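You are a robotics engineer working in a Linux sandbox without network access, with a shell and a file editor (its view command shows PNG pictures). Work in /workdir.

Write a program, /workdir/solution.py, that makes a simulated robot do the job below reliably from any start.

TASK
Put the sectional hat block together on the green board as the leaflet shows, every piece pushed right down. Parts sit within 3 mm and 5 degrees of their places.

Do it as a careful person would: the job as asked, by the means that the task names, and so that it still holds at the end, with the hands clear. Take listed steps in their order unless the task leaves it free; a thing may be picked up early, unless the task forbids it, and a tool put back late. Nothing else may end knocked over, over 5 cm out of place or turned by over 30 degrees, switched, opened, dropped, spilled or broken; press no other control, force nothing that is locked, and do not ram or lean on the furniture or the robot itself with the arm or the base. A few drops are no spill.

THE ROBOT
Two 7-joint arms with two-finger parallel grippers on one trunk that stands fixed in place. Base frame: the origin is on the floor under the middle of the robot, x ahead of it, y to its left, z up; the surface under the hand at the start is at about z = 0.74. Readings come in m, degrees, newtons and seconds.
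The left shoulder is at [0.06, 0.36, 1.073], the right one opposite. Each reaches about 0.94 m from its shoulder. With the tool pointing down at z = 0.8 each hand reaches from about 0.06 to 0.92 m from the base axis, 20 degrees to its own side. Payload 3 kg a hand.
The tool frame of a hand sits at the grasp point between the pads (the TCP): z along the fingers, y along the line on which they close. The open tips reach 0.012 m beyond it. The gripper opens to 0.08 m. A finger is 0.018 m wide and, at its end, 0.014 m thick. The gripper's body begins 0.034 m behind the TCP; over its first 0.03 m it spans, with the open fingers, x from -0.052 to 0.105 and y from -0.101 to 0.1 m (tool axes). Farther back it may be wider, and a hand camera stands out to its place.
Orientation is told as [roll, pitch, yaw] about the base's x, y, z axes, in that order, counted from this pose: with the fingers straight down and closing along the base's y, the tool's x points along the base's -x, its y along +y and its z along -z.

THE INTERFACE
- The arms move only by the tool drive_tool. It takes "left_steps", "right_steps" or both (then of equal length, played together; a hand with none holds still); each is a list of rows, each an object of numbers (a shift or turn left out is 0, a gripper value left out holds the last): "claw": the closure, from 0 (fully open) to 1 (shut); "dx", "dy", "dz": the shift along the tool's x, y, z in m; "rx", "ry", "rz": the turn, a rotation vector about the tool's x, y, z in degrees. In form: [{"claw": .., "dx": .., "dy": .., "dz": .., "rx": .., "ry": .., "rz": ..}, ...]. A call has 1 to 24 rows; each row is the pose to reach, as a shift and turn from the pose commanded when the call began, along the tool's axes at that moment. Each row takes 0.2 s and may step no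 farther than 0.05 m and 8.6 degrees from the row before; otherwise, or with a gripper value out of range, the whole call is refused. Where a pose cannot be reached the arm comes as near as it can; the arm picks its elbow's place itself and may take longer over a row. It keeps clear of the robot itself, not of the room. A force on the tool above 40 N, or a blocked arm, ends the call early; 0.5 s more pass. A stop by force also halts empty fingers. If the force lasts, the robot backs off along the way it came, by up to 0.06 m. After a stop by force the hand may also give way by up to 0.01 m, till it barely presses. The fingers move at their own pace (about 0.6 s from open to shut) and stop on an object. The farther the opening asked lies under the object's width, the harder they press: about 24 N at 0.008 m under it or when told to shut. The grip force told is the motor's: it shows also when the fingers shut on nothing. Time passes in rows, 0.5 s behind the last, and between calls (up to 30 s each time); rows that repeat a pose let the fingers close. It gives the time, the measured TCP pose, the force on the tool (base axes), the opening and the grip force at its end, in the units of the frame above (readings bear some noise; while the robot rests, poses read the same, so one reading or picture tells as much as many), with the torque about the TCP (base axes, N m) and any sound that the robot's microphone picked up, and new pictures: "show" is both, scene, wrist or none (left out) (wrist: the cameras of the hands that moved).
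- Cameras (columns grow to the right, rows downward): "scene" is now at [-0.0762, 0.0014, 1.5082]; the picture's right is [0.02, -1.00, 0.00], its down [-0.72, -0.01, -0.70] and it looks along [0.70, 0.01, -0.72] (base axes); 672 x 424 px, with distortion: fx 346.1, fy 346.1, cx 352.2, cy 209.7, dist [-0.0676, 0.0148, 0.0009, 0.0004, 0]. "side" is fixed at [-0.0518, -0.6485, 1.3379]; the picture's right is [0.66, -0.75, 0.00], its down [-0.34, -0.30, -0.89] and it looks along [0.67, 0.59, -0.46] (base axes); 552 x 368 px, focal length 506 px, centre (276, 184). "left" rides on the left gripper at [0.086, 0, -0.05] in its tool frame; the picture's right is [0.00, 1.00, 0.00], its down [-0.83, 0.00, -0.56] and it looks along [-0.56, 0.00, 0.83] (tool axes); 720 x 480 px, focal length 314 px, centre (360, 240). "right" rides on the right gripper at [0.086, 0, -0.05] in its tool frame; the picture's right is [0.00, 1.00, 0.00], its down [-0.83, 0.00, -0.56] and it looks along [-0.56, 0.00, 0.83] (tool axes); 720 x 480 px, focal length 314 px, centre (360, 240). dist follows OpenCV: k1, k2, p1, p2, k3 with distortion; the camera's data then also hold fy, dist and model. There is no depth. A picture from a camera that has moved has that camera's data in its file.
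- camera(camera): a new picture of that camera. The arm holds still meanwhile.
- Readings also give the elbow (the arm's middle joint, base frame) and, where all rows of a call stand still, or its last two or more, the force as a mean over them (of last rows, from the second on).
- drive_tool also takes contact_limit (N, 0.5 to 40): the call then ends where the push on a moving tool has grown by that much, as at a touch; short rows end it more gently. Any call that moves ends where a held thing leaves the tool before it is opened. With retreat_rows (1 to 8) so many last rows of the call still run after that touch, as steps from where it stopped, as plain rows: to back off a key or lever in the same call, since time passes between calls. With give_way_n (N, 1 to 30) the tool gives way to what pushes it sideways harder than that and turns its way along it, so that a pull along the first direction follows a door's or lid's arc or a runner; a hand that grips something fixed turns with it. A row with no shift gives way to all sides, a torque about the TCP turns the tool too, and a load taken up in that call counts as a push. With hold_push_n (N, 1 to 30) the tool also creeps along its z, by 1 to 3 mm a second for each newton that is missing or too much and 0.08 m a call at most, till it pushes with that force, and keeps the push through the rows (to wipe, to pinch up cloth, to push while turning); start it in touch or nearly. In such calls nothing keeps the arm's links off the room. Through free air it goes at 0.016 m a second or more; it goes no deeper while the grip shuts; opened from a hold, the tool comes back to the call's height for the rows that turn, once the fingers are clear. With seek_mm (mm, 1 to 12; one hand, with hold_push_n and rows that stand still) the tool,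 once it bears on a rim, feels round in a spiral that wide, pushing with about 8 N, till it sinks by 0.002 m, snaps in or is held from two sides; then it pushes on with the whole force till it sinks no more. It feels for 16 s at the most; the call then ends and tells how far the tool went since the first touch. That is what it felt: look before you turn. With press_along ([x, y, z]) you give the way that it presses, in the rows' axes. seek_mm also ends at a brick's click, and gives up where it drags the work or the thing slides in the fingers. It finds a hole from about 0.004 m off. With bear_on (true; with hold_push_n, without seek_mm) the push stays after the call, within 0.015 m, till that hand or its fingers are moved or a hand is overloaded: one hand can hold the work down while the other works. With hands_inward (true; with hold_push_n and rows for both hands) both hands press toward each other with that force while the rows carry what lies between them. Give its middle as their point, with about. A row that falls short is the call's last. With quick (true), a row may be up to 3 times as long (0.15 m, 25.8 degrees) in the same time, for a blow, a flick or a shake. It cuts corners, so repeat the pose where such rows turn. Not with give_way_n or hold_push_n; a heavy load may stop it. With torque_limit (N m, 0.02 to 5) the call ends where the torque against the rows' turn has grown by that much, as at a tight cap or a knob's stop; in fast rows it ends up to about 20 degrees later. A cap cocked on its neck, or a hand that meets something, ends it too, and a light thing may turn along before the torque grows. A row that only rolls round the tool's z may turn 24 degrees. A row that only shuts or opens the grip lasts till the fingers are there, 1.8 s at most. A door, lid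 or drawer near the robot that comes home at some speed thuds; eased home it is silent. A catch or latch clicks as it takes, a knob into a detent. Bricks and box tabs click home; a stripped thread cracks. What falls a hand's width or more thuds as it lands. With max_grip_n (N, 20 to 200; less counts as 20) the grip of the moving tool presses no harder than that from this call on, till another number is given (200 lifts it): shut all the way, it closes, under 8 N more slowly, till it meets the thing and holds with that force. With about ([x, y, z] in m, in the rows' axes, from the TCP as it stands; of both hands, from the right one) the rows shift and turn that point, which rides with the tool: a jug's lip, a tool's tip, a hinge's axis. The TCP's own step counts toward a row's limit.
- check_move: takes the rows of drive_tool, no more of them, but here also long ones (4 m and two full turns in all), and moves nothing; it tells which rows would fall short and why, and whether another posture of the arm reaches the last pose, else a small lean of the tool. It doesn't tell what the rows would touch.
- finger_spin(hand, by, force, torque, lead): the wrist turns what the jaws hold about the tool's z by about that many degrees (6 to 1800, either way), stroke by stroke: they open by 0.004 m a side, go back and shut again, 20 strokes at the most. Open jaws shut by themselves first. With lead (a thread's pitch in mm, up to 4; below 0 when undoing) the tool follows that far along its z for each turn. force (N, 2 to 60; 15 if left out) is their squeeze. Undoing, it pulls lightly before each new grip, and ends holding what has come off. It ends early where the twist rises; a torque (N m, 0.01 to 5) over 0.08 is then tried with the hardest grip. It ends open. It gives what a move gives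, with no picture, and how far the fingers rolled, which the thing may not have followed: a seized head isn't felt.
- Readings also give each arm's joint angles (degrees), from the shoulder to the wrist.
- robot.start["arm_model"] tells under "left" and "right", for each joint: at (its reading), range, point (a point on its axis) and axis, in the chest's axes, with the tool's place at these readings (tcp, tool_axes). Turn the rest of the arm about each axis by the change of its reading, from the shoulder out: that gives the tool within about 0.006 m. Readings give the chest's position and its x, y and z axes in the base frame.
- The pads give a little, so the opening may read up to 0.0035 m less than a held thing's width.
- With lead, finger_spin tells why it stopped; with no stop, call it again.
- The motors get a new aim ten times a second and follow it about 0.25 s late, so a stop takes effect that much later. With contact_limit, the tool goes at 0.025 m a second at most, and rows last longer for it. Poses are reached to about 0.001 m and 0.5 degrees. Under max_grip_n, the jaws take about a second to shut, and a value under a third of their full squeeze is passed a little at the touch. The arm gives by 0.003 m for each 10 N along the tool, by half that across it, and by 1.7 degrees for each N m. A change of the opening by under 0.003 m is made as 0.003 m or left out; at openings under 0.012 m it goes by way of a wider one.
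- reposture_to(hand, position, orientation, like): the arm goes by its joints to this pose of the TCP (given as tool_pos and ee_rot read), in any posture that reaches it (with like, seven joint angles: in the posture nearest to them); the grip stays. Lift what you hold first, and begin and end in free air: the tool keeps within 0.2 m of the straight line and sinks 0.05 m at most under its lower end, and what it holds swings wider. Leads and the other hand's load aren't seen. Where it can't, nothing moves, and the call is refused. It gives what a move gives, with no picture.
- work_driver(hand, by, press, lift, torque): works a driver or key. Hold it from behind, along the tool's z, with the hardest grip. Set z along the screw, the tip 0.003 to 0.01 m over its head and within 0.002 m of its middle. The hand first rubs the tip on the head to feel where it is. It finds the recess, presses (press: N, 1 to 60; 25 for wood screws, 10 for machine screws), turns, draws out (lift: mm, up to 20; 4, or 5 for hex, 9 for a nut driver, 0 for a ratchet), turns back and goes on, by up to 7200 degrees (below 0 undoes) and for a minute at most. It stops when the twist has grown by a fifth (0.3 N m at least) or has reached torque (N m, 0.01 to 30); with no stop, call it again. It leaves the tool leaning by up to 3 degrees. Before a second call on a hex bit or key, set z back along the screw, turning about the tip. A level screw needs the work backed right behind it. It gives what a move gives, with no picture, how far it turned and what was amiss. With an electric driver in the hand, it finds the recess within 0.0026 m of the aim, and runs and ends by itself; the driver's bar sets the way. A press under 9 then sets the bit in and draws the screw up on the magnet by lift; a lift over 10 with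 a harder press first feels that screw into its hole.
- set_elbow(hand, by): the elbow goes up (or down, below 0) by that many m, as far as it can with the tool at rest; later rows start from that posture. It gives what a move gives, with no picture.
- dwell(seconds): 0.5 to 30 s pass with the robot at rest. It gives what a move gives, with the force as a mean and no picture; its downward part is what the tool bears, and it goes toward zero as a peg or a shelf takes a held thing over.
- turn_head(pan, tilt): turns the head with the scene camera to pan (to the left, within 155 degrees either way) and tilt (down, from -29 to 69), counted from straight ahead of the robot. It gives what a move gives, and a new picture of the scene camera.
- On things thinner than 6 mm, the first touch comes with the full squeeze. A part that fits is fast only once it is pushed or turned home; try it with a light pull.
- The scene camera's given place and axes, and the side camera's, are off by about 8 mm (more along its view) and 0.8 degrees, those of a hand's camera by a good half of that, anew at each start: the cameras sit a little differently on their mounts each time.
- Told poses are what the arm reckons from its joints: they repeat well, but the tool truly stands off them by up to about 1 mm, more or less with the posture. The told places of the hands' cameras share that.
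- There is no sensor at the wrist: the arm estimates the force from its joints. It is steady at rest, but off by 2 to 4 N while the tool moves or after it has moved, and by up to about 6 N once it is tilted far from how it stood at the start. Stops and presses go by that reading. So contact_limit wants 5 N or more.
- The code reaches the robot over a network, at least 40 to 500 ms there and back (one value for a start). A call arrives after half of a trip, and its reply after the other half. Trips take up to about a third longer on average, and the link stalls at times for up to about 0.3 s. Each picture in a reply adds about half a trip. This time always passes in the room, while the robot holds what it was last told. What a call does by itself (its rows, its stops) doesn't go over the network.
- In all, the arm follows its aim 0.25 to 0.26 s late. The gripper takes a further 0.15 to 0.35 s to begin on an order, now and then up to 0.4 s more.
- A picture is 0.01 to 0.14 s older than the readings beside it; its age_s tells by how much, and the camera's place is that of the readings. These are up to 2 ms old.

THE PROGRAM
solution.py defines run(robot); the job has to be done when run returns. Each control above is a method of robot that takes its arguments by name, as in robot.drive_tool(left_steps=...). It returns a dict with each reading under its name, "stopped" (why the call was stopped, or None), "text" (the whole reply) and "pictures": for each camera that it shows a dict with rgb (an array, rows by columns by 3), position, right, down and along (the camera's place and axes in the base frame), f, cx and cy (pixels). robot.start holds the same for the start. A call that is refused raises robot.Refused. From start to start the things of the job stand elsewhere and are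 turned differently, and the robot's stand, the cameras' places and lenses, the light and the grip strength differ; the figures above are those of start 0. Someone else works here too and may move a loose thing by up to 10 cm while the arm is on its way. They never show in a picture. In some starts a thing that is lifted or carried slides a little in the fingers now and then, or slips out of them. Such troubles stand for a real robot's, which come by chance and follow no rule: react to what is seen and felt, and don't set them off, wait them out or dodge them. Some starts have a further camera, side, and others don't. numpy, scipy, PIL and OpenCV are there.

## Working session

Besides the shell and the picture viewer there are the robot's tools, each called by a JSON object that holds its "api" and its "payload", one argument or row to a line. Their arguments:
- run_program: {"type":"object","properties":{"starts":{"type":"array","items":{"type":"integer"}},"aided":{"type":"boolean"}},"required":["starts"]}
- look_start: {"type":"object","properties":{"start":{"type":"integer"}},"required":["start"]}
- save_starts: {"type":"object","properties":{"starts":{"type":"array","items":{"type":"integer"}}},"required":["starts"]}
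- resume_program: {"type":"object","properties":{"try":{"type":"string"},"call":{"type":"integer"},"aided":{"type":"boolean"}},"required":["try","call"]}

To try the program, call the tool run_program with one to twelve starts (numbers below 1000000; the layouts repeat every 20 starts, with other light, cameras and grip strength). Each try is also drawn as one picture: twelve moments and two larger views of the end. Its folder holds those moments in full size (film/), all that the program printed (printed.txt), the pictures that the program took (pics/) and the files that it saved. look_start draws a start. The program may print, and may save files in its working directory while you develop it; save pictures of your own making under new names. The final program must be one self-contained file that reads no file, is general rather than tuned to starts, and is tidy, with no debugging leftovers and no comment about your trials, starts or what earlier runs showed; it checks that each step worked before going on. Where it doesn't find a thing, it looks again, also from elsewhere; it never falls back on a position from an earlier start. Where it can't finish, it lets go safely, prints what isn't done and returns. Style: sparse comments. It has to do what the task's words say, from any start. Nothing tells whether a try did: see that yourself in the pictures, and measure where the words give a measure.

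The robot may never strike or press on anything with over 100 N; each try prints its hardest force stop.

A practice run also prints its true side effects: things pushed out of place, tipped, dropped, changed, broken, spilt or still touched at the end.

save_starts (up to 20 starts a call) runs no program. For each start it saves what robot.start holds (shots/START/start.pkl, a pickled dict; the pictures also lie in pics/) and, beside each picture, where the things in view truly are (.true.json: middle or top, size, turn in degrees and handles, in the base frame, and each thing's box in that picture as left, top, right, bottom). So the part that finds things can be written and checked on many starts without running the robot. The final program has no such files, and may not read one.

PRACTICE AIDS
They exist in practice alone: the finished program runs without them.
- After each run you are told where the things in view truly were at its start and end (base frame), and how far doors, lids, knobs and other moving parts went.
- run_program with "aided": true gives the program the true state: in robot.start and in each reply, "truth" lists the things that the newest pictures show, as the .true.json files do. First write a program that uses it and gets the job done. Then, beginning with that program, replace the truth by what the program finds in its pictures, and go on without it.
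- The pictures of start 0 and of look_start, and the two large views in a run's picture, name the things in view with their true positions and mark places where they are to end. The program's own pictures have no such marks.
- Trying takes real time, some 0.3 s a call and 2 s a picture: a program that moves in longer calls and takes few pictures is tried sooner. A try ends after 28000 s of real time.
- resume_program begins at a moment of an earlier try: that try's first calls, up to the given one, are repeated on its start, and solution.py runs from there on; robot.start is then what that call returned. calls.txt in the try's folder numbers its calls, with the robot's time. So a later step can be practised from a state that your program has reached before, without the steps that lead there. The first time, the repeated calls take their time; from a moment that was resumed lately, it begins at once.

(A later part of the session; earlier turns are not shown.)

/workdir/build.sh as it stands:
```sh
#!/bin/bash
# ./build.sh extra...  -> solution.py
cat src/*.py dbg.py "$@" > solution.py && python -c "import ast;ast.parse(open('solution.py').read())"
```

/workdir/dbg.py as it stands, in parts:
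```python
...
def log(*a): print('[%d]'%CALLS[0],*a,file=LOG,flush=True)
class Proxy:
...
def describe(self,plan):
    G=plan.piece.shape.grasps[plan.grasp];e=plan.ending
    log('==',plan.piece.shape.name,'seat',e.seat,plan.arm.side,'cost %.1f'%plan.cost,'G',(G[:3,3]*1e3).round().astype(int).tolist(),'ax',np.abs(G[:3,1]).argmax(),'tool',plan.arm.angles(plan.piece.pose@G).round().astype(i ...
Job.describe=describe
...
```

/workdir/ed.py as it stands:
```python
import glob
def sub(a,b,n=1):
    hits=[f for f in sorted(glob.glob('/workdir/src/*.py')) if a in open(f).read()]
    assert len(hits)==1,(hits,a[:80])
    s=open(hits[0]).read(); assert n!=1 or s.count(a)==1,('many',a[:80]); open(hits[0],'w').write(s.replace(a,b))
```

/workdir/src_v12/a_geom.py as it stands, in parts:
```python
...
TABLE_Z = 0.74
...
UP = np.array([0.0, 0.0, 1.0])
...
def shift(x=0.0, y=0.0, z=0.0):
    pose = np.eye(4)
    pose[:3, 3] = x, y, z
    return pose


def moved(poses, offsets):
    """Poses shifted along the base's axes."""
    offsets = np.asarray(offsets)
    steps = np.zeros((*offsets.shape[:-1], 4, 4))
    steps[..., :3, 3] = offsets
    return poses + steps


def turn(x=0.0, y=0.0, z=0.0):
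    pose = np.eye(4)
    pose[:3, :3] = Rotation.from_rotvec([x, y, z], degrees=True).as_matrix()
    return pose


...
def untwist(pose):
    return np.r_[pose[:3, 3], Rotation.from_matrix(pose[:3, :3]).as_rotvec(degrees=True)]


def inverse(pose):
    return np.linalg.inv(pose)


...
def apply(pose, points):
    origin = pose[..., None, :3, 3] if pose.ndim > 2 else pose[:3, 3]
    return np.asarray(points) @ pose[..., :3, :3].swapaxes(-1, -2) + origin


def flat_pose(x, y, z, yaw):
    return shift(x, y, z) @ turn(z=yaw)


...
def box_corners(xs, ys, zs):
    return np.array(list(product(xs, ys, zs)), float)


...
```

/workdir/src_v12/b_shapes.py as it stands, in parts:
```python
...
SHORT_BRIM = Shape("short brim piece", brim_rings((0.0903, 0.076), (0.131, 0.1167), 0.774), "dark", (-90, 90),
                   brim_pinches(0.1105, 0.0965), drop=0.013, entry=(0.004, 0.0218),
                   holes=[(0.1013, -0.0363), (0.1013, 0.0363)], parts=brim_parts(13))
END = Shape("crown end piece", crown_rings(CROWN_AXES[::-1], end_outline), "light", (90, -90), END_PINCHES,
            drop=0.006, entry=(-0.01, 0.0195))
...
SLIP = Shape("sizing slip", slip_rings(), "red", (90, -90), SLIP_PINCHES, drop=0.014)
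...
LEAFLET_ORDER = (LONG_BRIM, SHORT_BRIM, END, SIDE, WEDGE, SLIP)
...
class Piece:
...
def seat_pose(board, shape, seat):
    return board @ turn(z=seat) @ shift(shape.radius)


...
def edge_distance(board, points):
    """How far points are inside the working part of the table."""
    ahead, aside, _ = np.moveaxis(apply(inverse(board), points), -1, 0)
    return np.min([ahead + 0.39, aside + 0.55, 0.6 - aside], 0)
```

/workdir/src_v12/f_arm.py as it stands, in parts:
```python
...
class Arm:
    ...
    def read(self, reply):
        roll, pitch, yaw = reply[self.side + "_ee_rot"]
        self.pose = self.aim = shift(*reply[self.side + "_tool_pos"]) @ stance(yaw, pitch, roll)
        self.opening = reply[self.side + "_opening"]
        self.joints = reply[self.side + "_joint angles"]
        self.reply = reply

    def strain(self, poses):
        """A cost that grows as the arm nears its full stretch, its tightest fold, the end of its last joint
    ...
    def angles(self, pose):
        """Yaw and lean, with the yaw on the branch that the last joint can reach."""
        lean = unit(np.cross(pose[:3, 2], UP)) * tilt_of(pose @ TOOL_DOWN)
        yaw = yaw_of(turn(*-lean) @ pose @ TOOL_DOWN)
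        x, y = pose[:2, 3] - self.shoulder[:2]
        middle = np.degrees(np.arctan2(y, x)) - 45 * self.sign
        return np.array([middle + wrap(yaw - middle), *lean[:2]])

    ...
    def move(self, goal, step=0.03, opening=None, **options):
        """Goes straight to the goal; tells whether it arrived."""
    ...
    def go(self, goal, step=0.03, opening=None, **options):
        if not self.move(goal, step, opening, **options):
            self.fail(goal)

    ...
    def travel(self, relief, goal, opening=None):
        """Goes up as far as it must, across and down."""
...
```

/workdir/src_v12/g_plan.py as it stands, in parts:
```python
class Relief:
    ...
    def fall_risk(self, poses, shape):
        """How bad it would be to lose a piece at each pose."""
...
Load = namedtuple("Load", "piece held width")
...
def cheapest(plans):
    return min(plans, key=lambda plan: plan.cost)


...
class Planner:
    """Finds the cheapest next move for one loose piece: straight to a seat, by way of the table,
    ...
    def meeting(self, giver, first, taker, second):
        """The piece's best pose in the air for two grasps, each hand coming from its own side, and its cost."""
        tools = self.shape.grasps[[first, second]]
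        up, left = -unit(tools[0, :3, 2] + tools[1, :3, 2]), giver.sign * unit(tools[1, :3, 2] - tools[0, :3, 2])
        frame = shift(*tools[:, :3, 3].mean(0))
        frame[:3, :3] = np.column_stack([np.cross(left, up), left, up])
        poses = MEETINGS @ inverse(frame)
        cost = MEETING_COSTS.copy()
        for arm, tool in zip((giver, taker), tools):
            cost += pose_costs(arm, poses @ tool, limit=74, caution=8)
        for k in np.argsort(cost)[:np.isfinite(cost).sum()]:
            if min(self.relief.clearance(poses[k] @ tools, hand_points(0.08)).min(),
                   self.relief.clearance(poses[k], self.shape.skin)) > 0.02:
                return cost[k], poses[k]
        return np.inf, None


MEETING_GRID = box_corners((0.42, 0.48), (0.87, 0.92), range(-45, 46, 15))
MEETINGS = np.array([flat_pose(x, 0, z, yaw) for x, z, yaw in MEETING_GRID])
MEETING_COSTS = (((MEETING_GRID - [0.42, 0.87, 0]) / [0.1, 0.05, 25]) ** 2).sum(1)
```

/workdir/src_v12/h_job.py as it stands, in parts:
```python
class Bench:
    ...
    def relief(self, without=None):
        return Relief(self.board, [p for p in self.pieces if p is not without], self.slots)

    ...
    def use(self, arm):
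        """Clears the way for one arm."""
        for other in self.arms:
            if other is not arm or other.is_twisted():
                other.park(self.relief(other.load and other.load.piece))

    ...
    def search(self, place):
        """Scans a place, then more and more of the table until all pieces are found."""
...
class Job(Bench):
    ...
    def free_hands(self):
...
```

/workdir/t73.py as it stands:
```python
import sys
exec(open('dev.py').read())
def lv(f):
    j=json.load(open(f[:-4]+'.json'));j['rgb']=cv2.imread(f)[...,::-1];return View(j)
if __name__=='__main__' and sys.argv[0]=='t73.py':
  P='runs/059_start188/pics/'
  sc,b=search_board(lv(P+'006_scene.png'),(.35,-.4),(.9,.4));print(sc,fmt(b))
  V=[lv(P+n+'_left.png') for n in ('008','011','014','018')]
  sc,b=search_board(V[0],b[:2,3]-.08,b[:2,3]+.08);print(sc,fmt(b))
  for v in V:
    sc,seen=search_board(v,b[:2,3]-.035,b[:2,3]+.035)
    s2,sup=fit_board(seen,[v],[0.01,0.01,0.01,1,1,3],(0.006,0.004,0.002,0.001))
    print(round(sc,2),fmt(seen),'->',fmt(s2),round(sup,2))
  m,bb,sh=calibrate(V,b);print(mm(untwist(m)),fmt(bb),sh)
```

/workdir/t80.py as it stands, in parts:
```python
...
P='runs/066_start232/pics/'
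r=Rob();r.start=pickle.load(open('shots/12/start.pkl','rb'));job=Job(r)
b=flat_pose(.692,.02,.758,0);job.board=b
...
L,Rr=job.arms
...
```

```bash
cd /workdir && cat > t81.py <<'E'
exec(open('t80.py').read().split("for n,a in")[0])
T=[(lv(P+n+'_left.png').told@inverse(L.camera)).tolist() for n in '427 429 431 433 435 438 440 443 445 447 451 456 458 463'.split()]
pose=pickle.load(open('tmp/p232.pkl','rb'));pc=Piece(END,pose);job.pieces.append(pc)
pl=Planner(job.arms,b,job.relief(pc),pc)
tool=np.array(T[-1]);G=pose@END.grasps
err=[np.linalg.norm(untwist(inverse(g)@tool)*[100,100,100,.1,.1,.1]) for g in G];g=int(np.argmin(err));print(g,min(err),(END.grasps[g][:3,3]*1e3).round())
for arm in job.arms:
    pl.taking[arm][:]=np.inf
pl.taking[L][0,g]=1
plan=pl.plan(-90);job.describe(plan);t=plan.air@END.grasps[g];print('meet',(t[:3,3]*1e3).round(),L.angles(t).round(),L.strain(t))
open('exp2.py','w').write(f'''
T=np.array({T!r});MEET=np.array({t.tolist()!r});HELD=np.array({inverse(END.grasps[g]).tolist()!r})
Arm.check_load=lambda self:None
def run(robot):
    job=Job(Proxy(robot));job.board=flat_pose(.692,.02,.758,0);L=job.arms[0];relief=job.relief()
    for arm in job.arms:
        arm.move(moved(arm.pose, max(1.04 - arm.pose[2, 3], 0) * UP));arm.move(arm.rest)
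    job.use(L)
    for t in T[:-2]:
        job.use(L);L.travel(relief,t,0.08)
    L.go(T[-2]);L.go(T[-1]);log('picked',L.joints)
    L.load=Load(Piece(END,np.eye(4)),HELD,0.075)
    try: L.travel(relief,MEET)
    except Trouble as e: log('T',e)
    log('met',L.joints);L.load=None;robot.camera(camera='scene')
    job.free_hands();job.use(L);log('parked',L.joints)
''')
E
python t81.py && ./build.sh aid.py exp2.py
```

```text
141 0.36569425187109583 [-19. -30.  37.]
== crown end piece seat -90 left cost inf G [0, 0, 12] ax 0 tool [-202, -85, 26] skew 0  from (464.6 59.0 769.1) yaw -84.0 tilt 8.0 89.6Traceback (most recent call last):
  File "/workdir/t81.py", line 10, in <module>
    plan=pl.plan(-90);job.describe(plan);t=plan.air@END.grasps[g];print('meet',(t[:3,3]*1e3).round(),L.angles(t).round(),L.strain(t))
                                           ~~~~~~~~^~~~~~~~~~~~~~
ValueError: matmul: Input operand 0 does not have enough dimensions (has 0, gufunc core with signature (n?,k),(k,m?)->(n?,m?) requires 1)
```

{"api": "run_program", "payload": {
  "starts": [12],
  "aided": true
}}

```text
start 12: the program ran to its end; ended at 752 s after 406 calls; force stops 0; side effects: none; picture: runs/069_start12/film.png
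truly, at the start (base frame, m): long brim piece middle [0.727, 0.216, 0.752], turned 0.0 degrees; short brim piece middle [0.69, 0.3, 0.752], turned 90.0 degrees; crown end piece middle [0.616, -0.178, 0.777], turned -98.0 degrees; crown side piece middle [0.766, -0.197, 0.777], turned -120.0 degrees; sizing slip middle [0.622, -0.356, 0.782], turned -73.0 degrees; long brim piece middle [0.675, 0.386, 0.752], turned -4.0 degrees; short brim piece middle [0.731, 0.49, 0.752], turned 94.0 degrees; crown end piece middle [0.587, -0.281, 0.777], turned -92.0 degrees; crown side piece middle [0.759, -0.332, 0.777], turned -64.0 degrees; sizing slip middle [0.632, -0.391, 0.782], turned -73.0 degrees; crown wedge middle [0.774, -0.417, 0.777], turned 118.0 degrees; slip holder middle [0.627, -0.373, 0.751], turned -73.0 degrees
truly, at the end (base frame, m): long brim piece middle [0.606, 0.02, 0.77], turned 90.0 degrees; short brim piece middle [0.692, 0.117, 0.77], turned 90.0 degrees; crown end piece middle [0.692, -0.04, 0.795], turned -90.0 degrees; crown side piece middle [0.739, 0.02, 0.795], turned -90.0 degrees; sizing slip middle [0.694, 0.046, 0.795], turned 90.0 degrees; long brim piece middle [0.778, 0.02, 0.77], turned -90.0 degrees; short brim piece middle [0.692, -0.077, 0.77], turned -90.0 degrees; crown end piece middle [0.692, 0.079, 0.795], turned 90.0 degrees; crown side piece middle [0.645, 0.02, 0.795], turned 90.0 degrees; sizing slip middle [0.69, -0.006, 0.795], turned -90.0 degrees; crown wedge middle [0.693, 0.02, 0.795], turned -90.0 degrees; yellow felt flower middle [0.605, 0.58, 0.746], turned -67.0 degrees; slip holder middle [0.627, -0.373, 0.751], turned -73.0 degrees; red felt flower middle [0.605, 0.665, 0.746], turned -90.0 degrees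; blue felt flower middle [0.69, 0.58, 0.746], turned -21.0 degrees
truly, parts that move: iron heat dial turns from 0 (shut) to 270 (open) degrees: 0 at the start, 0 to 0 on the way, 0 at the end
The hat block is together.
```

```bash
cd /workdir && python - <<'E'
s=open('t81.py').read()
s=s.replace("pl.taking[L][0,g]=1\nplan=pl.plan(-90);job.describe(plan);","""for g in np.argsort(err)[:6]:
    pl.taking[L][:]=np.inf;pl.taking[L][0,g]=1
    plans=[pl.plan(s) for s in END.seats];print(g,round(err[g],2),[p.cost for p in plans])
    plan=cheapest(plans)
    if np.isfinite(plan.cost): break
job.describe(plan);""")
open('t81.py','w').write(s)
E
python t81.py && ./build.sh aid.py exp2.py && echo built
```

```text
141 0.36569425187109583 [-19. -30.  37.]
141 0.37 [np.float64(inf), np.float64(inf)]
142 0.58 [np.float64(37.706604902097894), np.float64(40.211947966069964)]
== crown end piece seat 90 left cost 37.7 G [-19, -30, 37] ax 2 tool [-179, 0, -29] skew 0 AIR (436.1 27.9 828.1) yaw -92.2 tilt 0.0 45.0 from (464.6 59.0 769.1) yaw -84.0 tilt 8.0 89.6
meet [406.  16. 868.] [-172.  -43.  -25.] 0.0
built
```

{"api": "run_program", "payload": {
  "starts": [12],
  "aided": true
}}

```text
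start 12: the program ran to its end; ended at 82 s after 36 calls; force stops 0; side effects: none; picture: runs/070_start12/film.png
truly, at the start (base frame, m): long brim piece middle [0.727, 0.216, 0.752], turned 0.0 degrees; short brim piece middle [0.69, 0.3, 0.752], turned 90.0 degrees; crown end piece middle [0.616, -0.178, 0.777], turned -98.0 degrees; crown side piece middle [0.766, -0.197, 0.777], turned -120.0 degrees; sizing slip middle [0.622, -0.356, 0.782], turned -73.0 degrees; long brim piece middle [0.675, 0.386, 0.752], turned -4.0 degrees; short brim piece middle [0.731, 0.49, 0.752], turned 94.0 degrees; crown end piece middle [0.587, -0.281, 0.777], turned -92.0 degrees; crown side piece middle [0.759, -0.332, 0.777], turned -64.0 degrees; sizing slip middle [0.632, -0.391, 0.782], turned -73.0 degrees; crown wedge middle [0.774, -0.417, 0.777], turned 118.0 degrees; slip holder middle [0.627, -0.373, 0.751], turned -73.0 degrees
truly, at the end (base frame, m): long brim piece middle [0.727, 0.216, 0.752], turned 0.0 degrees; short brim piece middle [0.69, 0.3, 0.752], turned 90.0 degrees; crown end piece middle [0.616, -0.178, 0.777], turned -98.0 degrees; crown side piece middle [0.766, -0.197, 0.777], turned -120.0 degrees; sizing slip middle [0.622, -0.356, 0.782], turned -73.0 degrees; long brim piece middle [0.675, 0.386, 0.752], turned -4.0 degrees; short brim piece middle [0.731, 0.49, 0.752], turned 94.0 degrees; crown end piece middle [0.587, -0.281, 0.777], turned -92.0 degrees; crown side piece middle [0.759, -0.332, 0.777], turned -64.0 degrees; sizing slip middle [0.632, -0.391, 0.782], turned -73.0 degrees; crown wedge middle [0.774, -0.417, 0.777], turned 118.0 degrees; yellow felt flower middle [0.605, 0.58, 0.746], turned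 -67.0 degrees; slip holder middle [0.627, -0.373, 0.751], turned -73.0 degrees; red felt flower middle [0.605, 0.665, 0.746], turned -90.0 degrees; blue felt flower middle [0.69, 0.58, 0.746], turned -21.0 degrees
```

```bash
cd /workdir && cp final_v6.py solution.py; cut -c1-200 runs/070_start12/log.txt; cat runs/070_start12/joints.txt | tail -32; cat runs/070_start12/printed.txt
```

```text
[14]    short: left hand out of reach, approached as far as the arm can: row 1
[21] picked [21.7, 25.9, 17.6, 134.4, -88.7, 22.4, -58.4]
[24]    short: left hand out of reach, approached as far as the arm can: row 1
[26]    short: left hand out of reach, approached as far as the arm can: row 1
[26] met [-41.5, 47.4, 69.8, 140.8, -163.3, 17.9, -4.2]
[28]    short: left hand out of reach, approached as far as the arm can: row 3 (row 3: joint 5, 6 at its end (1 is at the shoulder); short by 0.007 m and 2.0 degrees)
[29]    short: left hand out of reach, approached as far as the arm can: row 1 (row 1: joint 5, 6 at its end (1 is at the shoulder); short by 0.004 m and 1.0 degrees)
[30]    short: left hand out of reach, approached as far as the arm can: row 1 (row 1: joint 5, 6 at its end (1 is at the shoulder); short by 0.005 m and 2.0 degrees)
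[31]    short: left hand out of reach, approached as far as the arm can: row 1 (row 1: joint 5, 6 at its end (1 is at the shoulder); short by 0.005 m and 1.0 degrees)
[32]    short: left hand out of reach, approached as far as the arm can: row 1 (row 1: joint 5, 6 at its end (1 is at the shoulder); short by 0.02 m and 0.0 degrees)
[33]    short: left hand out of reach, approached as far as the arm can: row 1 (row 1: joint 5, 6 at its end (1 is at the shoulder); short by 0.019 m and 0.0 degrees)
[34]    short: left hand out of reach, approached as far as the arm can: row 1 (row 1: joint 5, 6 at its end (1 is at the shoulder); short by 0.018 m and 0.0 degrees)
[35] parked [-28.1, -38.3, 6.5, 162.0, 5.0, 56.1, -25.9]
4 drive r [360, -480, 1020] [0, 0, 0] [-8, -39, -14, 162, -11, 57, -13] el [-79, -361, 1368]
5 drive l [464, 34, 978] [1, 10, 45] [19, 4, 17, 129, 11, 51, 74] el [144, 305, 1384]
6 drive l [514, -15, 967] [0, 25, -30] [20, 30, 22, 92, -6, 85, 14] el [258, 254, 1310]
7 drive l [439, -49, 969] [0, 25, -100] [24, 20, 31, 109, -28, 75, -32] el [202, 249, 1345]
8 drive l [400, 8, 974] [0, 20, -165] [15, -6, 34, 143, -26, 36, -96] el [82, 306, 1394]
9 drive l [406, 100, 961] [0, -20, -60] [22, -15, 18, 158, 36, 21, -52] el [45, 339, 1399]
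10 drive l [479, 34, 914] [0, 5, 40] [14, 12, 23, 130, 0, 40, 77] el [187, 296, 1367]
11 drive l [494, 34, 912] [0, 10, 25] [10, 16, 25, 124, 3, 46, 58] el [209, 297, 1357]
12 drive l [484, -4, 911] [0, 10, -50] [9, 22, 34, 116, -16, 56, 3] el [234, 287, 1339]
13 drive l [452, -9, 911] [0, 11, -110] [5, 18, 41, 124, -28, 50, -44] el [212, 292, 1354]
14 set_e l [452, -10, 912] [0, 11, -110] [18, 16, 28, 125, -23, 48, -48] el [195, 275, 1358]
15 drive l [444, 19, 914] [0, 5, -170] [5, 9, 36, 136, -16, 34, -116] el [169, 301, 1375]
16 drive l [426, 21, 909] [15, -2, -82] [17, 5, 26, 143, -32, 24, -11] el [147, 296, 1381]
17 drive l [409, 21, 904] [0, -25, 0] [24, 4, 19, 146, -58, 21, 96] el [139, 295, 1383]
18 drive l [421, 22, 903] [25, 0, -90] [21, 5, 21, 144, -58, 21, 5] el [147, 295, 1381]
19 drive l [434, 22, 902] [0, 25, -179] [16, 7, 24, 143, -60, 22, -84] el [158, 296, 1378]
20 drive l [432, 22, 828] [0, 25, -179] [20, 19, 19, 138, -82, 21, -64] el [217, 274, 1346]
21 drive l [432, 23, 788] [0, 24, -179] [22, 26, 18, 134, -89, 22, -58] el [245, 260, 1323]
22 drive l [432, 23, 821] [0, 24, -179] [20, 20, 19, 137, -81, 22, -65] el [223, 271, 1342]
23 drive l [452, 16, 821] [43, 18, -166] [-28, 47, 57, 131, -163, 16, -4] el [324, 425, 1254]
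24 set_e l [452, 16, 821] [42, 18, -166] [-28, 47, 57, 131, -163, 16, -4] el [324, 425, 1254]
25 drive l [407, 17, 868] [48, 17, -165] [-47, 58, 71, 143, -154, 22, -24] el [310, 513, 1217]
26 set_e l [406, 17, 868] [48, 17, -165] [-42, 47, 70, 141, -163, 18, -4] el [300, 469, 1266]
27 drive l [383, 248, 944] [11, -22, -88] [-120, 7, 119, 148, -145, -28, 62] el [123, 396, 1392]
28 drive l [378, 297, 958] [3, -20, -69] [-125, 10, 123, 144, -163, -33, 97] el [110, 409, 1392]
29 drive l [377, 299, 958] [3, -20, -68] [-126, 11, 124, 145, -164, -33, 98] el [107, 411, 1392]
30 drive l [377, 301, 958] [2, -19, -66] [-126, 10, 124, 144, -164, -33, 99] el [108, 409, 1392]
31 drive l [376, 305, 957] [2, -19, -65] [-128, 11, 125, 145, -165, -32, 100] el [106, 411, 1392]
32 drive l [376, 305, 960] [2, -19, -65] [-129, 11, 126, 145, -165, -33, 101] el [105, 410, 1393]
33 drive l [376, 304, 961] [3, -20, -65] [-131, 11, 129, 145, -165, -32, 101] el [102, 410, 1393]
34 drive l [376, 304, 962] [3, -20, -65] [-132, 11, 129, 145, -165, -33, 101] el [101, 410, 1393]
35 repos l [360, 480, 1020] [0, 0, 0] [-28, -38, 6, 162, 5, 56, -26] el [-51, 290, 1372]
```

```bash
cd /workdir && cat > t82.py <<'E'
import glob,re
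for d in sorted(glob.glob('runs/0[4-7]*')):
    try: L=open(d+'/log.txt').read().split('\n');J=open(d+'/joints.txt').read().split('\n')
    except: continue
    if int(d[5:8])<50: continue
    for i,l in enumerate(L):
        if 'hand over' in l:
            c=int(re.match(r'\[(\d+)\]',l).group(1))
            plan=[x for x in L[:i] if '== ' in x and 'AIR' in x][-1]
            giver='left' if ' left ' in plan else 'right';t='r' if giver=='left' else 'l'
            sh=[int(re.match(r'\[(\d+)\]',x).group(1)) for x in L[i:] if ' shut ' in x or 'TROUBLE' in x]
            js=[j for j in J if j and c<int(j.split()[0])<=sh[0] and j.split()[2]==t]
            gj=[j for j in J if j and int(j.split()[0])<=c and j.split()[2]!=t][-1]
            after=[j for j in J if j and sh[0]<int(j.split()[0])<=sh[0]+16 and j.split()[2]==t]
            parked=any(re.search(r'\[3[56]\d, -?4[78]\d, 10[12]\d\]',j) for j in after)
            f=lambda j:re.findall(r'\[[^\]]*\]',j)
            print(d[5:],plan.split()[2][:5]+plan.split()[3][:3],'T',t,*f(js[-1])[:3],'PARK' if parked else '','| G',*f(gj)[1:3])
E
python t82.py | cut -c1-190
```

```text
051_start152 sizinsli T l [396, 20, 882] [46, 0, 180] [137, -46, -99, 154, 35, -8, -192] PARK | G [44, 8, -8] [-6, 20, 44, 138, 90, 23, -40]
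051_start152 sizinsli T l [445, 21, 880] [-46, 0, -1] [46, 12, -10, 139, 93, 38, -47]  | G [45, -9, 9] [-40, 50, 73, 154, 24, -12, -18]
051_start159 sizinsli T l [442, 21, 884] [-45, 1, 0] [39, 11, -3, 140, 92, 36, -45]  | G [44, -12, 13] [-2, 16, 42, 143, 98, 25, -74]
053_start161 crownend T l [428, 18, 873] [-46, 13, 5] [23, 12, 12, 140, 88, 38, -33]  | G [-47, 16, -180] [-41, 54, 65, 133, -156, 2, -29]
053_start165 sizinsli T l [398, 20, 882] [46, 1, -180] [137, -47, -100, 154, 32, -10, -190]  | G [45, 9, -8] [1, 18, 36, 138, 91, 26, -40]
053_start165 sizinsli T r [448, -12, 881] [46, 0, 15] [26, 14, 7, 135, 75, 43, -46]  | G [45, 9, -173] [-12, 32, 40, 156, -30, -33, -128]
053_start169 sizinsli T l [448, 13, 882] [-46, 0, -15] [32, 14, 1, 135, 76, 44, -45]  | G [-45, 8, 174] [-18, 35, 47, 156, -25, -30, -135]
054_start175 longbri T l [420, 8, 890] [20, 61, 97] [-2, 17, 31, 139, 85, 52, 41]  | G [-23, -61, 101] [-51, 84, 64, 132, -163, 8, 50]
055_start131 longbri T l [422, 10, 889] [19, 66, 96] [20, 16, 7, 138, 90, 62, 36] PARK | G [28, 62, -74] [-53, 88, 64, 132, -163, 8, -135]
056_start131 longbri T r [424, -8, 895] [-18, -62, 111] [34, 11, -2, 144, 107, 54, -162]  | G [-33, -58, -53] [-24, 57, 38, 135, -84, -32, 10]
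057_start175 longbri T l [418, 7, 895] [18, 78, 95] [16, 20, 8, 138, 93, 74, 26]  | G [49, 62, -52] [-1, 23, 31, 145, 130, 54, -18]
058_start164 sizinsli T r [401, -22, 884] [-45, 0, -180] [137, -44, -99, 153, 39, -6, -194]  | G [-44, 13, 13] [-34, 43, 72, 142, 64, 0, -22]
058_start164 sizinsli T l [448, 13, 883] [-45, 1, -16] [12, 15, 21, 135, 70, 40, -43]  | G [-44, 8, 174] [-10, 31, 38, 155, -34, -32, -124]
058_start167 sizinsli T l [446, 14, 886] [-45, 0, -15] [9, 14, 25, 136, 70, 40, -43]  | G [-43, 13, 178] [-15, 33, 43, 156, -28, -31, -137]
058_start167 sizinsli T l [401, 21, 885] [45, 0, -179] [136, -45, -100, 154, 31, -7, -187] PARK | G [43, 13, -13] [1, 18, 36, 139, 90, 26, -33]
058_start168 longbri T r [422, -2, 962] [-42, -59, 137] [48, 2, -16, 146, 104, 55, -167]  | G [-42, -59, -43] [-1, 17, 32, 143, 108, 50, -139]
058_start168 sizinsli T r [400, -20, 883] [-45, 0, 180] [138, -45, -98, 152, 43, -7, -198]  | G [-44, 9, 9] [-4, 19, 41, 138, 90, 24, -39]
058_start168 sizinsli T r [398, -20, 883] [-45, 0, 180] [137, -46, -99, 154, 35, -8, -191] PARK | G [-44, 8, 9] [27, 15, 9, 138, 95, 33, -39]
062_start188 sizinsli T l [399, 21, 882] [46, 1, -180] [137, -48, -98, 153, 44, -9, -201]  | G [43, 13, -13] [-8, 21, 46, 139, 89, 22, -34]
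062_start188 sizinsli T r [397, -21, 882] [-45, 0, -180] [137, -46, -98, 153, 41, -8, -197] PARK | G [-44, 8, 9] [5, 17, 32, 138, 93, 27, -40]
064_start169 sizinsli T r [360, -480, 1020] [0, 0, 0] [-32, -39, 10, 162, 8, 56, -28]  | G [-44, 8, 8] [15, 16, 22, 138, 93, 30, -40]
064_start169 sizinsli T r [399, -20, 882] [-45, 0, -180] [137, -45, -100, 154, 33, -8, -190] PARK | G [-44, 8, 8] [20, 15, 16, 138, 94, 31, -39]
064_start169 sizinsli T l [397, 21, 883] [46, 0, -180] [136, -47, -100, 155, 32, -9, -190] PARK | G [44, 8, -8] [-7, 20, 44, 138, 90, 23, -40]
064_start169 sizinsli T r [396, -20, 883] [-45, 0, 180] [137, -45, -99, 153, 39, -8, -195] PARK | G [-45, 8, 9] [20, 16, 17, 138, 94, 31, -40]
```

```bash
cd /workdir && cat inject.py; cat > t83.py <<'E'
exec(open('t73.py').read().split("if __name__")[0])
class Rob: pass
r=Rob();r.start=pickle.load(open('shots/12/start.pkl','rb'))
rng=np.random.default_rng(1)
for bx,by in ((.59,-.08),(.59,.02),(.64,-.13),(.64,.07),(.69,.02),(.69,-.08),(.74,.02)):
  for sh in (SLIP,END,SHORT_BRIM):
    job=Job(r);b=flat_pose(bx+.002,by,.758,0);job.board=b
    for a in job.arms: a.board=b
    job.pieces=[Piece(s,seat_pose(b,s,k),k) for s in LEAFLET_ORDER[:LEAFLET_ORDER.index(sh)] for k in s.seats]
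    pose=flat_pose(bx-.17,by+rng.choice([-.25,.25]),.8,rng.uniform(0,360))@(turn(y=90) if sh is not SHORT_BRIM else turn(x=180))
    pose=shift(z=TABLE_Z-apply(pose,sh.corners)[:,2].min())@pose
    pc=Piece(sh,pose);job.pieces.append(pc);t=time.time()
    plan=cheapest([Planner(job.arms,b,job.relief(pc),pc).plan(s) for s in sh.seats[:1]])
    if plan.air is None: print(bx,by,sh.name[:9],'no air',round(plan.cost,1));continue
    g=plan.air@sh.grasps[plan.grasp];core=apply(plan.air,sh.core)
    print(bx,by,sh.name[:9],plan.arm.side,'cost %.1f'%plan.cost,'core',(core*1e3).round(),'edge %.0f'%(edge_distance(b,core)*1e3),'giver',plan.arm.angles(g).round(),'risk %.1f'%job.relief(pc).fall_risk(plan.air[None],sh)[0],'t %.0f'%(time.time()-t))
E
python t83.py
```

```text
RNG=[None];DONE=Counter()
_travel=Arm.travel
def travel(arm,relief,goal,opening=None):
    if arm.load:
        sh=arm.load.piece.shape
        if RNG[0] is None: RNG[0]=np.random.default_rng(int(abs(JOB[0].board[0,3])*1e7)+SEED)
        if DONE[sh]<1 and RNG[0].random()<CHANCE[sh.name]:
            DONE[sh]+=1
            stops=arm.route(relief,goal,None);arm.rise(stops[0,2]-arm.pose[2,3])
            poses=np.array(poses_along([arm.coordinates(arm.aim),*stops[1:],arm.coordinates(goal)],.02))
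            h=np.clip((poses@arm.load.held)[:,2,3]-TABLE_Z-.014,.0005,1);k=max(RNG[0].choice(len(h),p=h/h.sum())-2,1)
            arm.drive(poses[:max(k-3,1)]);load,arm.load=arm.load,None
            back=inverse(arm.aim);idx=list(range(max(k-3,1),k+4))
            rows=[dict(zip(("dx","dy","dz","rx","ry","rz"),untwist(back@poses[min(i,len(poses)-1)]).tolist()),claw=1.0 if i<k else 1-(load.width+.008)/.08) for i in idx]
            arm.read(arm.robot.drive_tool(**{arm.side+'_steps':rows}));log('INJECT',sh.name,fmt(poses[min(k+2,len(poses)-1)]@load.held))
            arm.rise(.04);arm.grip(0);arm.grip(0);arm.load=load;arm.check_load();return
    return _travel(arm,relief,goal,opening)
Arm.travel=travel
SEED=4
CHANCE={'long brim piece':.4,'short brim piece':.4,'crown end piece':.5,'crown side piece':.5,'crown wedge':.7,'sizing slip':.5}
0.59 -0.08 sizing sl right cost 47.6 core [443. -14. 849.] edge 241 giver [168.  45.   0.] risk 2.9 t 0
0.59 -0.08 crown end left cost 44.9 core [435.   1. 855.] edge 233 giver [-172.  -43.  -25.] risk 2.7 t 4
0.59 -0.08 short bri left cost 33.7 core [422.  -2. 875.] edge 220 giver [-108.  -58.    0.] risk 0.5 t 9
0.59 0.02 sizing sl left cost 45.5 core [443.  14. 849.] edge 241 giver [ 12. -45.  -0.] risk 3.0 t 1
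0.59 0.02 crown end right cost 44.9 core [405.  -1. 855.] edge 203 giver [ 8. 43. 25.] risk 0.7 t 3
0.59 0.02 short bri left cost 33.7 core [422.  -2. 875.] edge 220 giver [-108.  -58.    0.] risk 0.5 t 7
0.64 -0.13 sizing sl right cost 48.4 core [443. -14. 849.] edge 191 giver [168.  45.   0.] risk 0.8 t 0
0.64 -0.13 crown end right cost 44.9 core [405.  -1. 855.] edge 153 giver [ 8. 43. 25.] risk 2.1 t 3
0.64 -0.13 short bri right cost 34.5 core [419.   2. 846.] edge 167 giver [72. 61.  0.] risk 0.3 t 8
0.64 0.07 sizing sl right cost 45.5 core [443. -14. 849.] edge 191 giver [-12.  45.  -0.] risk 0.8 t 1
0.64 0.07 crown end right cost 44.9 core [405.  -1. 855.] edge 153 giver [ 8. 43. 25.] risk 2.1 t 5
0.64 0.07 short bri left cost 33.7 core [422.  -2. 875.] edge 170 giver [-108.  -58.    0.] risk 0.5 t 8
0.69 0.02 sizing sl left cost 45.8 core [394.   7. 849.] edge 92 giver [-177.  -43.  -12.] risk 6.1 t 0
0.69 0.02 crown end right cost 44.9 core [405.  -1. 855.] edge 103 giver [ 8. 43. 25.] risk 5.0 t 4
0.69 0.02 short bri right cost 33.7 core [422.   2. 875.] edge 120 giver [108.  58.  -0.] risk 2.7 t 7
0.69 -0.08 sizing sl right cost 47.8 core [443. -14. 849.] edge 141 giver [168.  45.   0.] risk 3.7 t 0
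0.69 -0.08 crown end left cost 44.9 core [435.   1. 855.] edge 133 giver [-172.  -43.  -25.] risk 3.2 t 5
0.69 -0.08 short bri left cost 34.5 core [422.  -2. 875.] edge 120 giver [ 71. -61.  -0.] risk 2.7 t 7
0.74 0.02 sizing sl left cost 45.8 core [394.   7. 849.] edge 42 giver [-177.  -43.  -12.] risk 8.0 t 0
0.74 0.02 crown end right cost 46.8 core [405.  -1. 855.] edge 53 giver [ 8. 43. 25.] risk 7.5 t 2
0.74 0.02 short bri right cost 34.7 core [422.   1. 865.] edge 70 giver [71. 61.  0.] risk 4.4 t 8
```

```bash
cd /workdir && cat > /tmp/e.py <<'E'
from ed import sub
sub('''        cost = MEETING_COSTS.copy()
''','''        cost = MEETING_COSTS + self.relief.fall_risk(poses, self.shape)
        # A hand whose camera faces the robot ends up twisted, which matters less for the one that leaves empty.
        cost += 8 * ((poses @ tools[1])[:, 0, 0] > 0.7)
''')
sub("MEETING_GRID = box_corners((0.42, 0.48), (0.87, 0.92), range(-45, 46, 15))","MEETING_GRID = box_corners((0.42, 0.47, 0.52), (0.87, 0.92), range(-45, 46, 15))")
E
PYTHONPATH=. python /tmp/e.py && python t83.py
```

```text
0.59 -0.08 sizing sl right cost 50.9 core [412. -19. 843.] edge 210 giver [105.  43. -12.] risk 0.5 t 0
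0.59 -0.08 crown end left cost 47.6 core [435.   1. 855.] edge 233 giver [-172.  -43.  -25.] risk 2.7 t 4
0.59 -0.08 short bri right cost 34.2 core [422.   2. 875.] edge 220 giver [108.  58.  -0.] risk 0.5 t 9
0.59 0.02 sizing sl left cost 46.5 core [394.   7. 849.] edge 192 giver [-177.  -43.  -12.] risk 0.7 t 0
0.59 0.02 crown end left cost 50.7 core [435.   1. 855.] edge 233 giver [-172.  -43.  -25.] risk 2.7 t 3
0.59 0.02 short bri left cost 34.2 core [422.  -2. 875.] edge 220 giver [-108.  -58.    0.] risk 0.5 t 9
0.64 -0.13 sizing sl right cost 50.5 core [467. -20. 843.] edge 215 giver [120.  45.  -0.] risk 0.5 t 0
0.64 -0.13 crown end right cost 48.4 core [439.  -3. 856.] edge 187 giver [176.  45. -12.] risk 0.7 t 3
0.64 -0.13 short bri right cost 34.9 core [419.   2. 846.] edge 167 giver [72. 61.  0.] risk 0.3 t 8
0.64 0.07 sizing sl left cost 46.8 core [444.   7. 849.] edge 192 giver [-177.  -43.  -12.] risk 0.7 t 1
0.64 0.07 crown end right cost 45.6 core [435.  -1. 855.] edge 183 giver [172.  43. -25.] risk 0.7 t 6
0.64 0.07 short bri left cost 34.3 core [422.  -2. 875.] edge 170 giver [-108.  -58.    0.] risk 0.5 t 8
0.69 0.02 sizing sl left cost 47.6 core [494.   7. 849.] edge 192 giver [-177.  -43.  -12.] risk 0.7 t 0
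0.69 0.02 crown end right cost 45.9 core [485.  -1. 855.] edge 183 giver [172.  43. -25.] risk 0.7 t 4
0.69 0.02 short bri right cost 34.5 core [472.   2. 875.] edge 170 giver [108.  58.  -0.] risk 0.5 t 7
0.69 -0.08 sizing sl right cost 50.6 core [472. -20. 843.] edge 170 giver [135.  43.  12.] risk 0.6 t 0
0.69 -0.08 crown end left cost 45.8 core [485.   1. 855.] edge 183 giver [-172.  -43.  -25.] risk 0.7 t 5
0.69 -0.08 short bri left cost 35.2 core [472.  -2. 875.] edge 170 giver [ 71. -61.  -0.] risk 0.5 t 8
0.74 0.02 sizing sl left cost 50.0 core [494.   7. 849.] edge 142 giver [-177.  -43.  -12.] risk 3.2 t 0
0.74 0.02 crown end right cost 49.8 core [539.  -3. 856.] edge 187 giver [176.  45. -12.] risk 0.7 t 2
0.74 0.02 short bri left cost 36.0 core [472.  -0. 846.] edge 120 giver [ 70. -64.   0.] risk 0.3 t 7
```

```bash
cd /workdir && cat > inj2.py <<'E'
SEED=7
CHANCE={'long brim piece':.1,'short brim piece':.1,'crown end piece':1,'crown side piece':.3,'crown wedge':.1,'sizing slip':1}
E
./build.sh aid.py inject.py inj2.py
```

```text
(no output)
```

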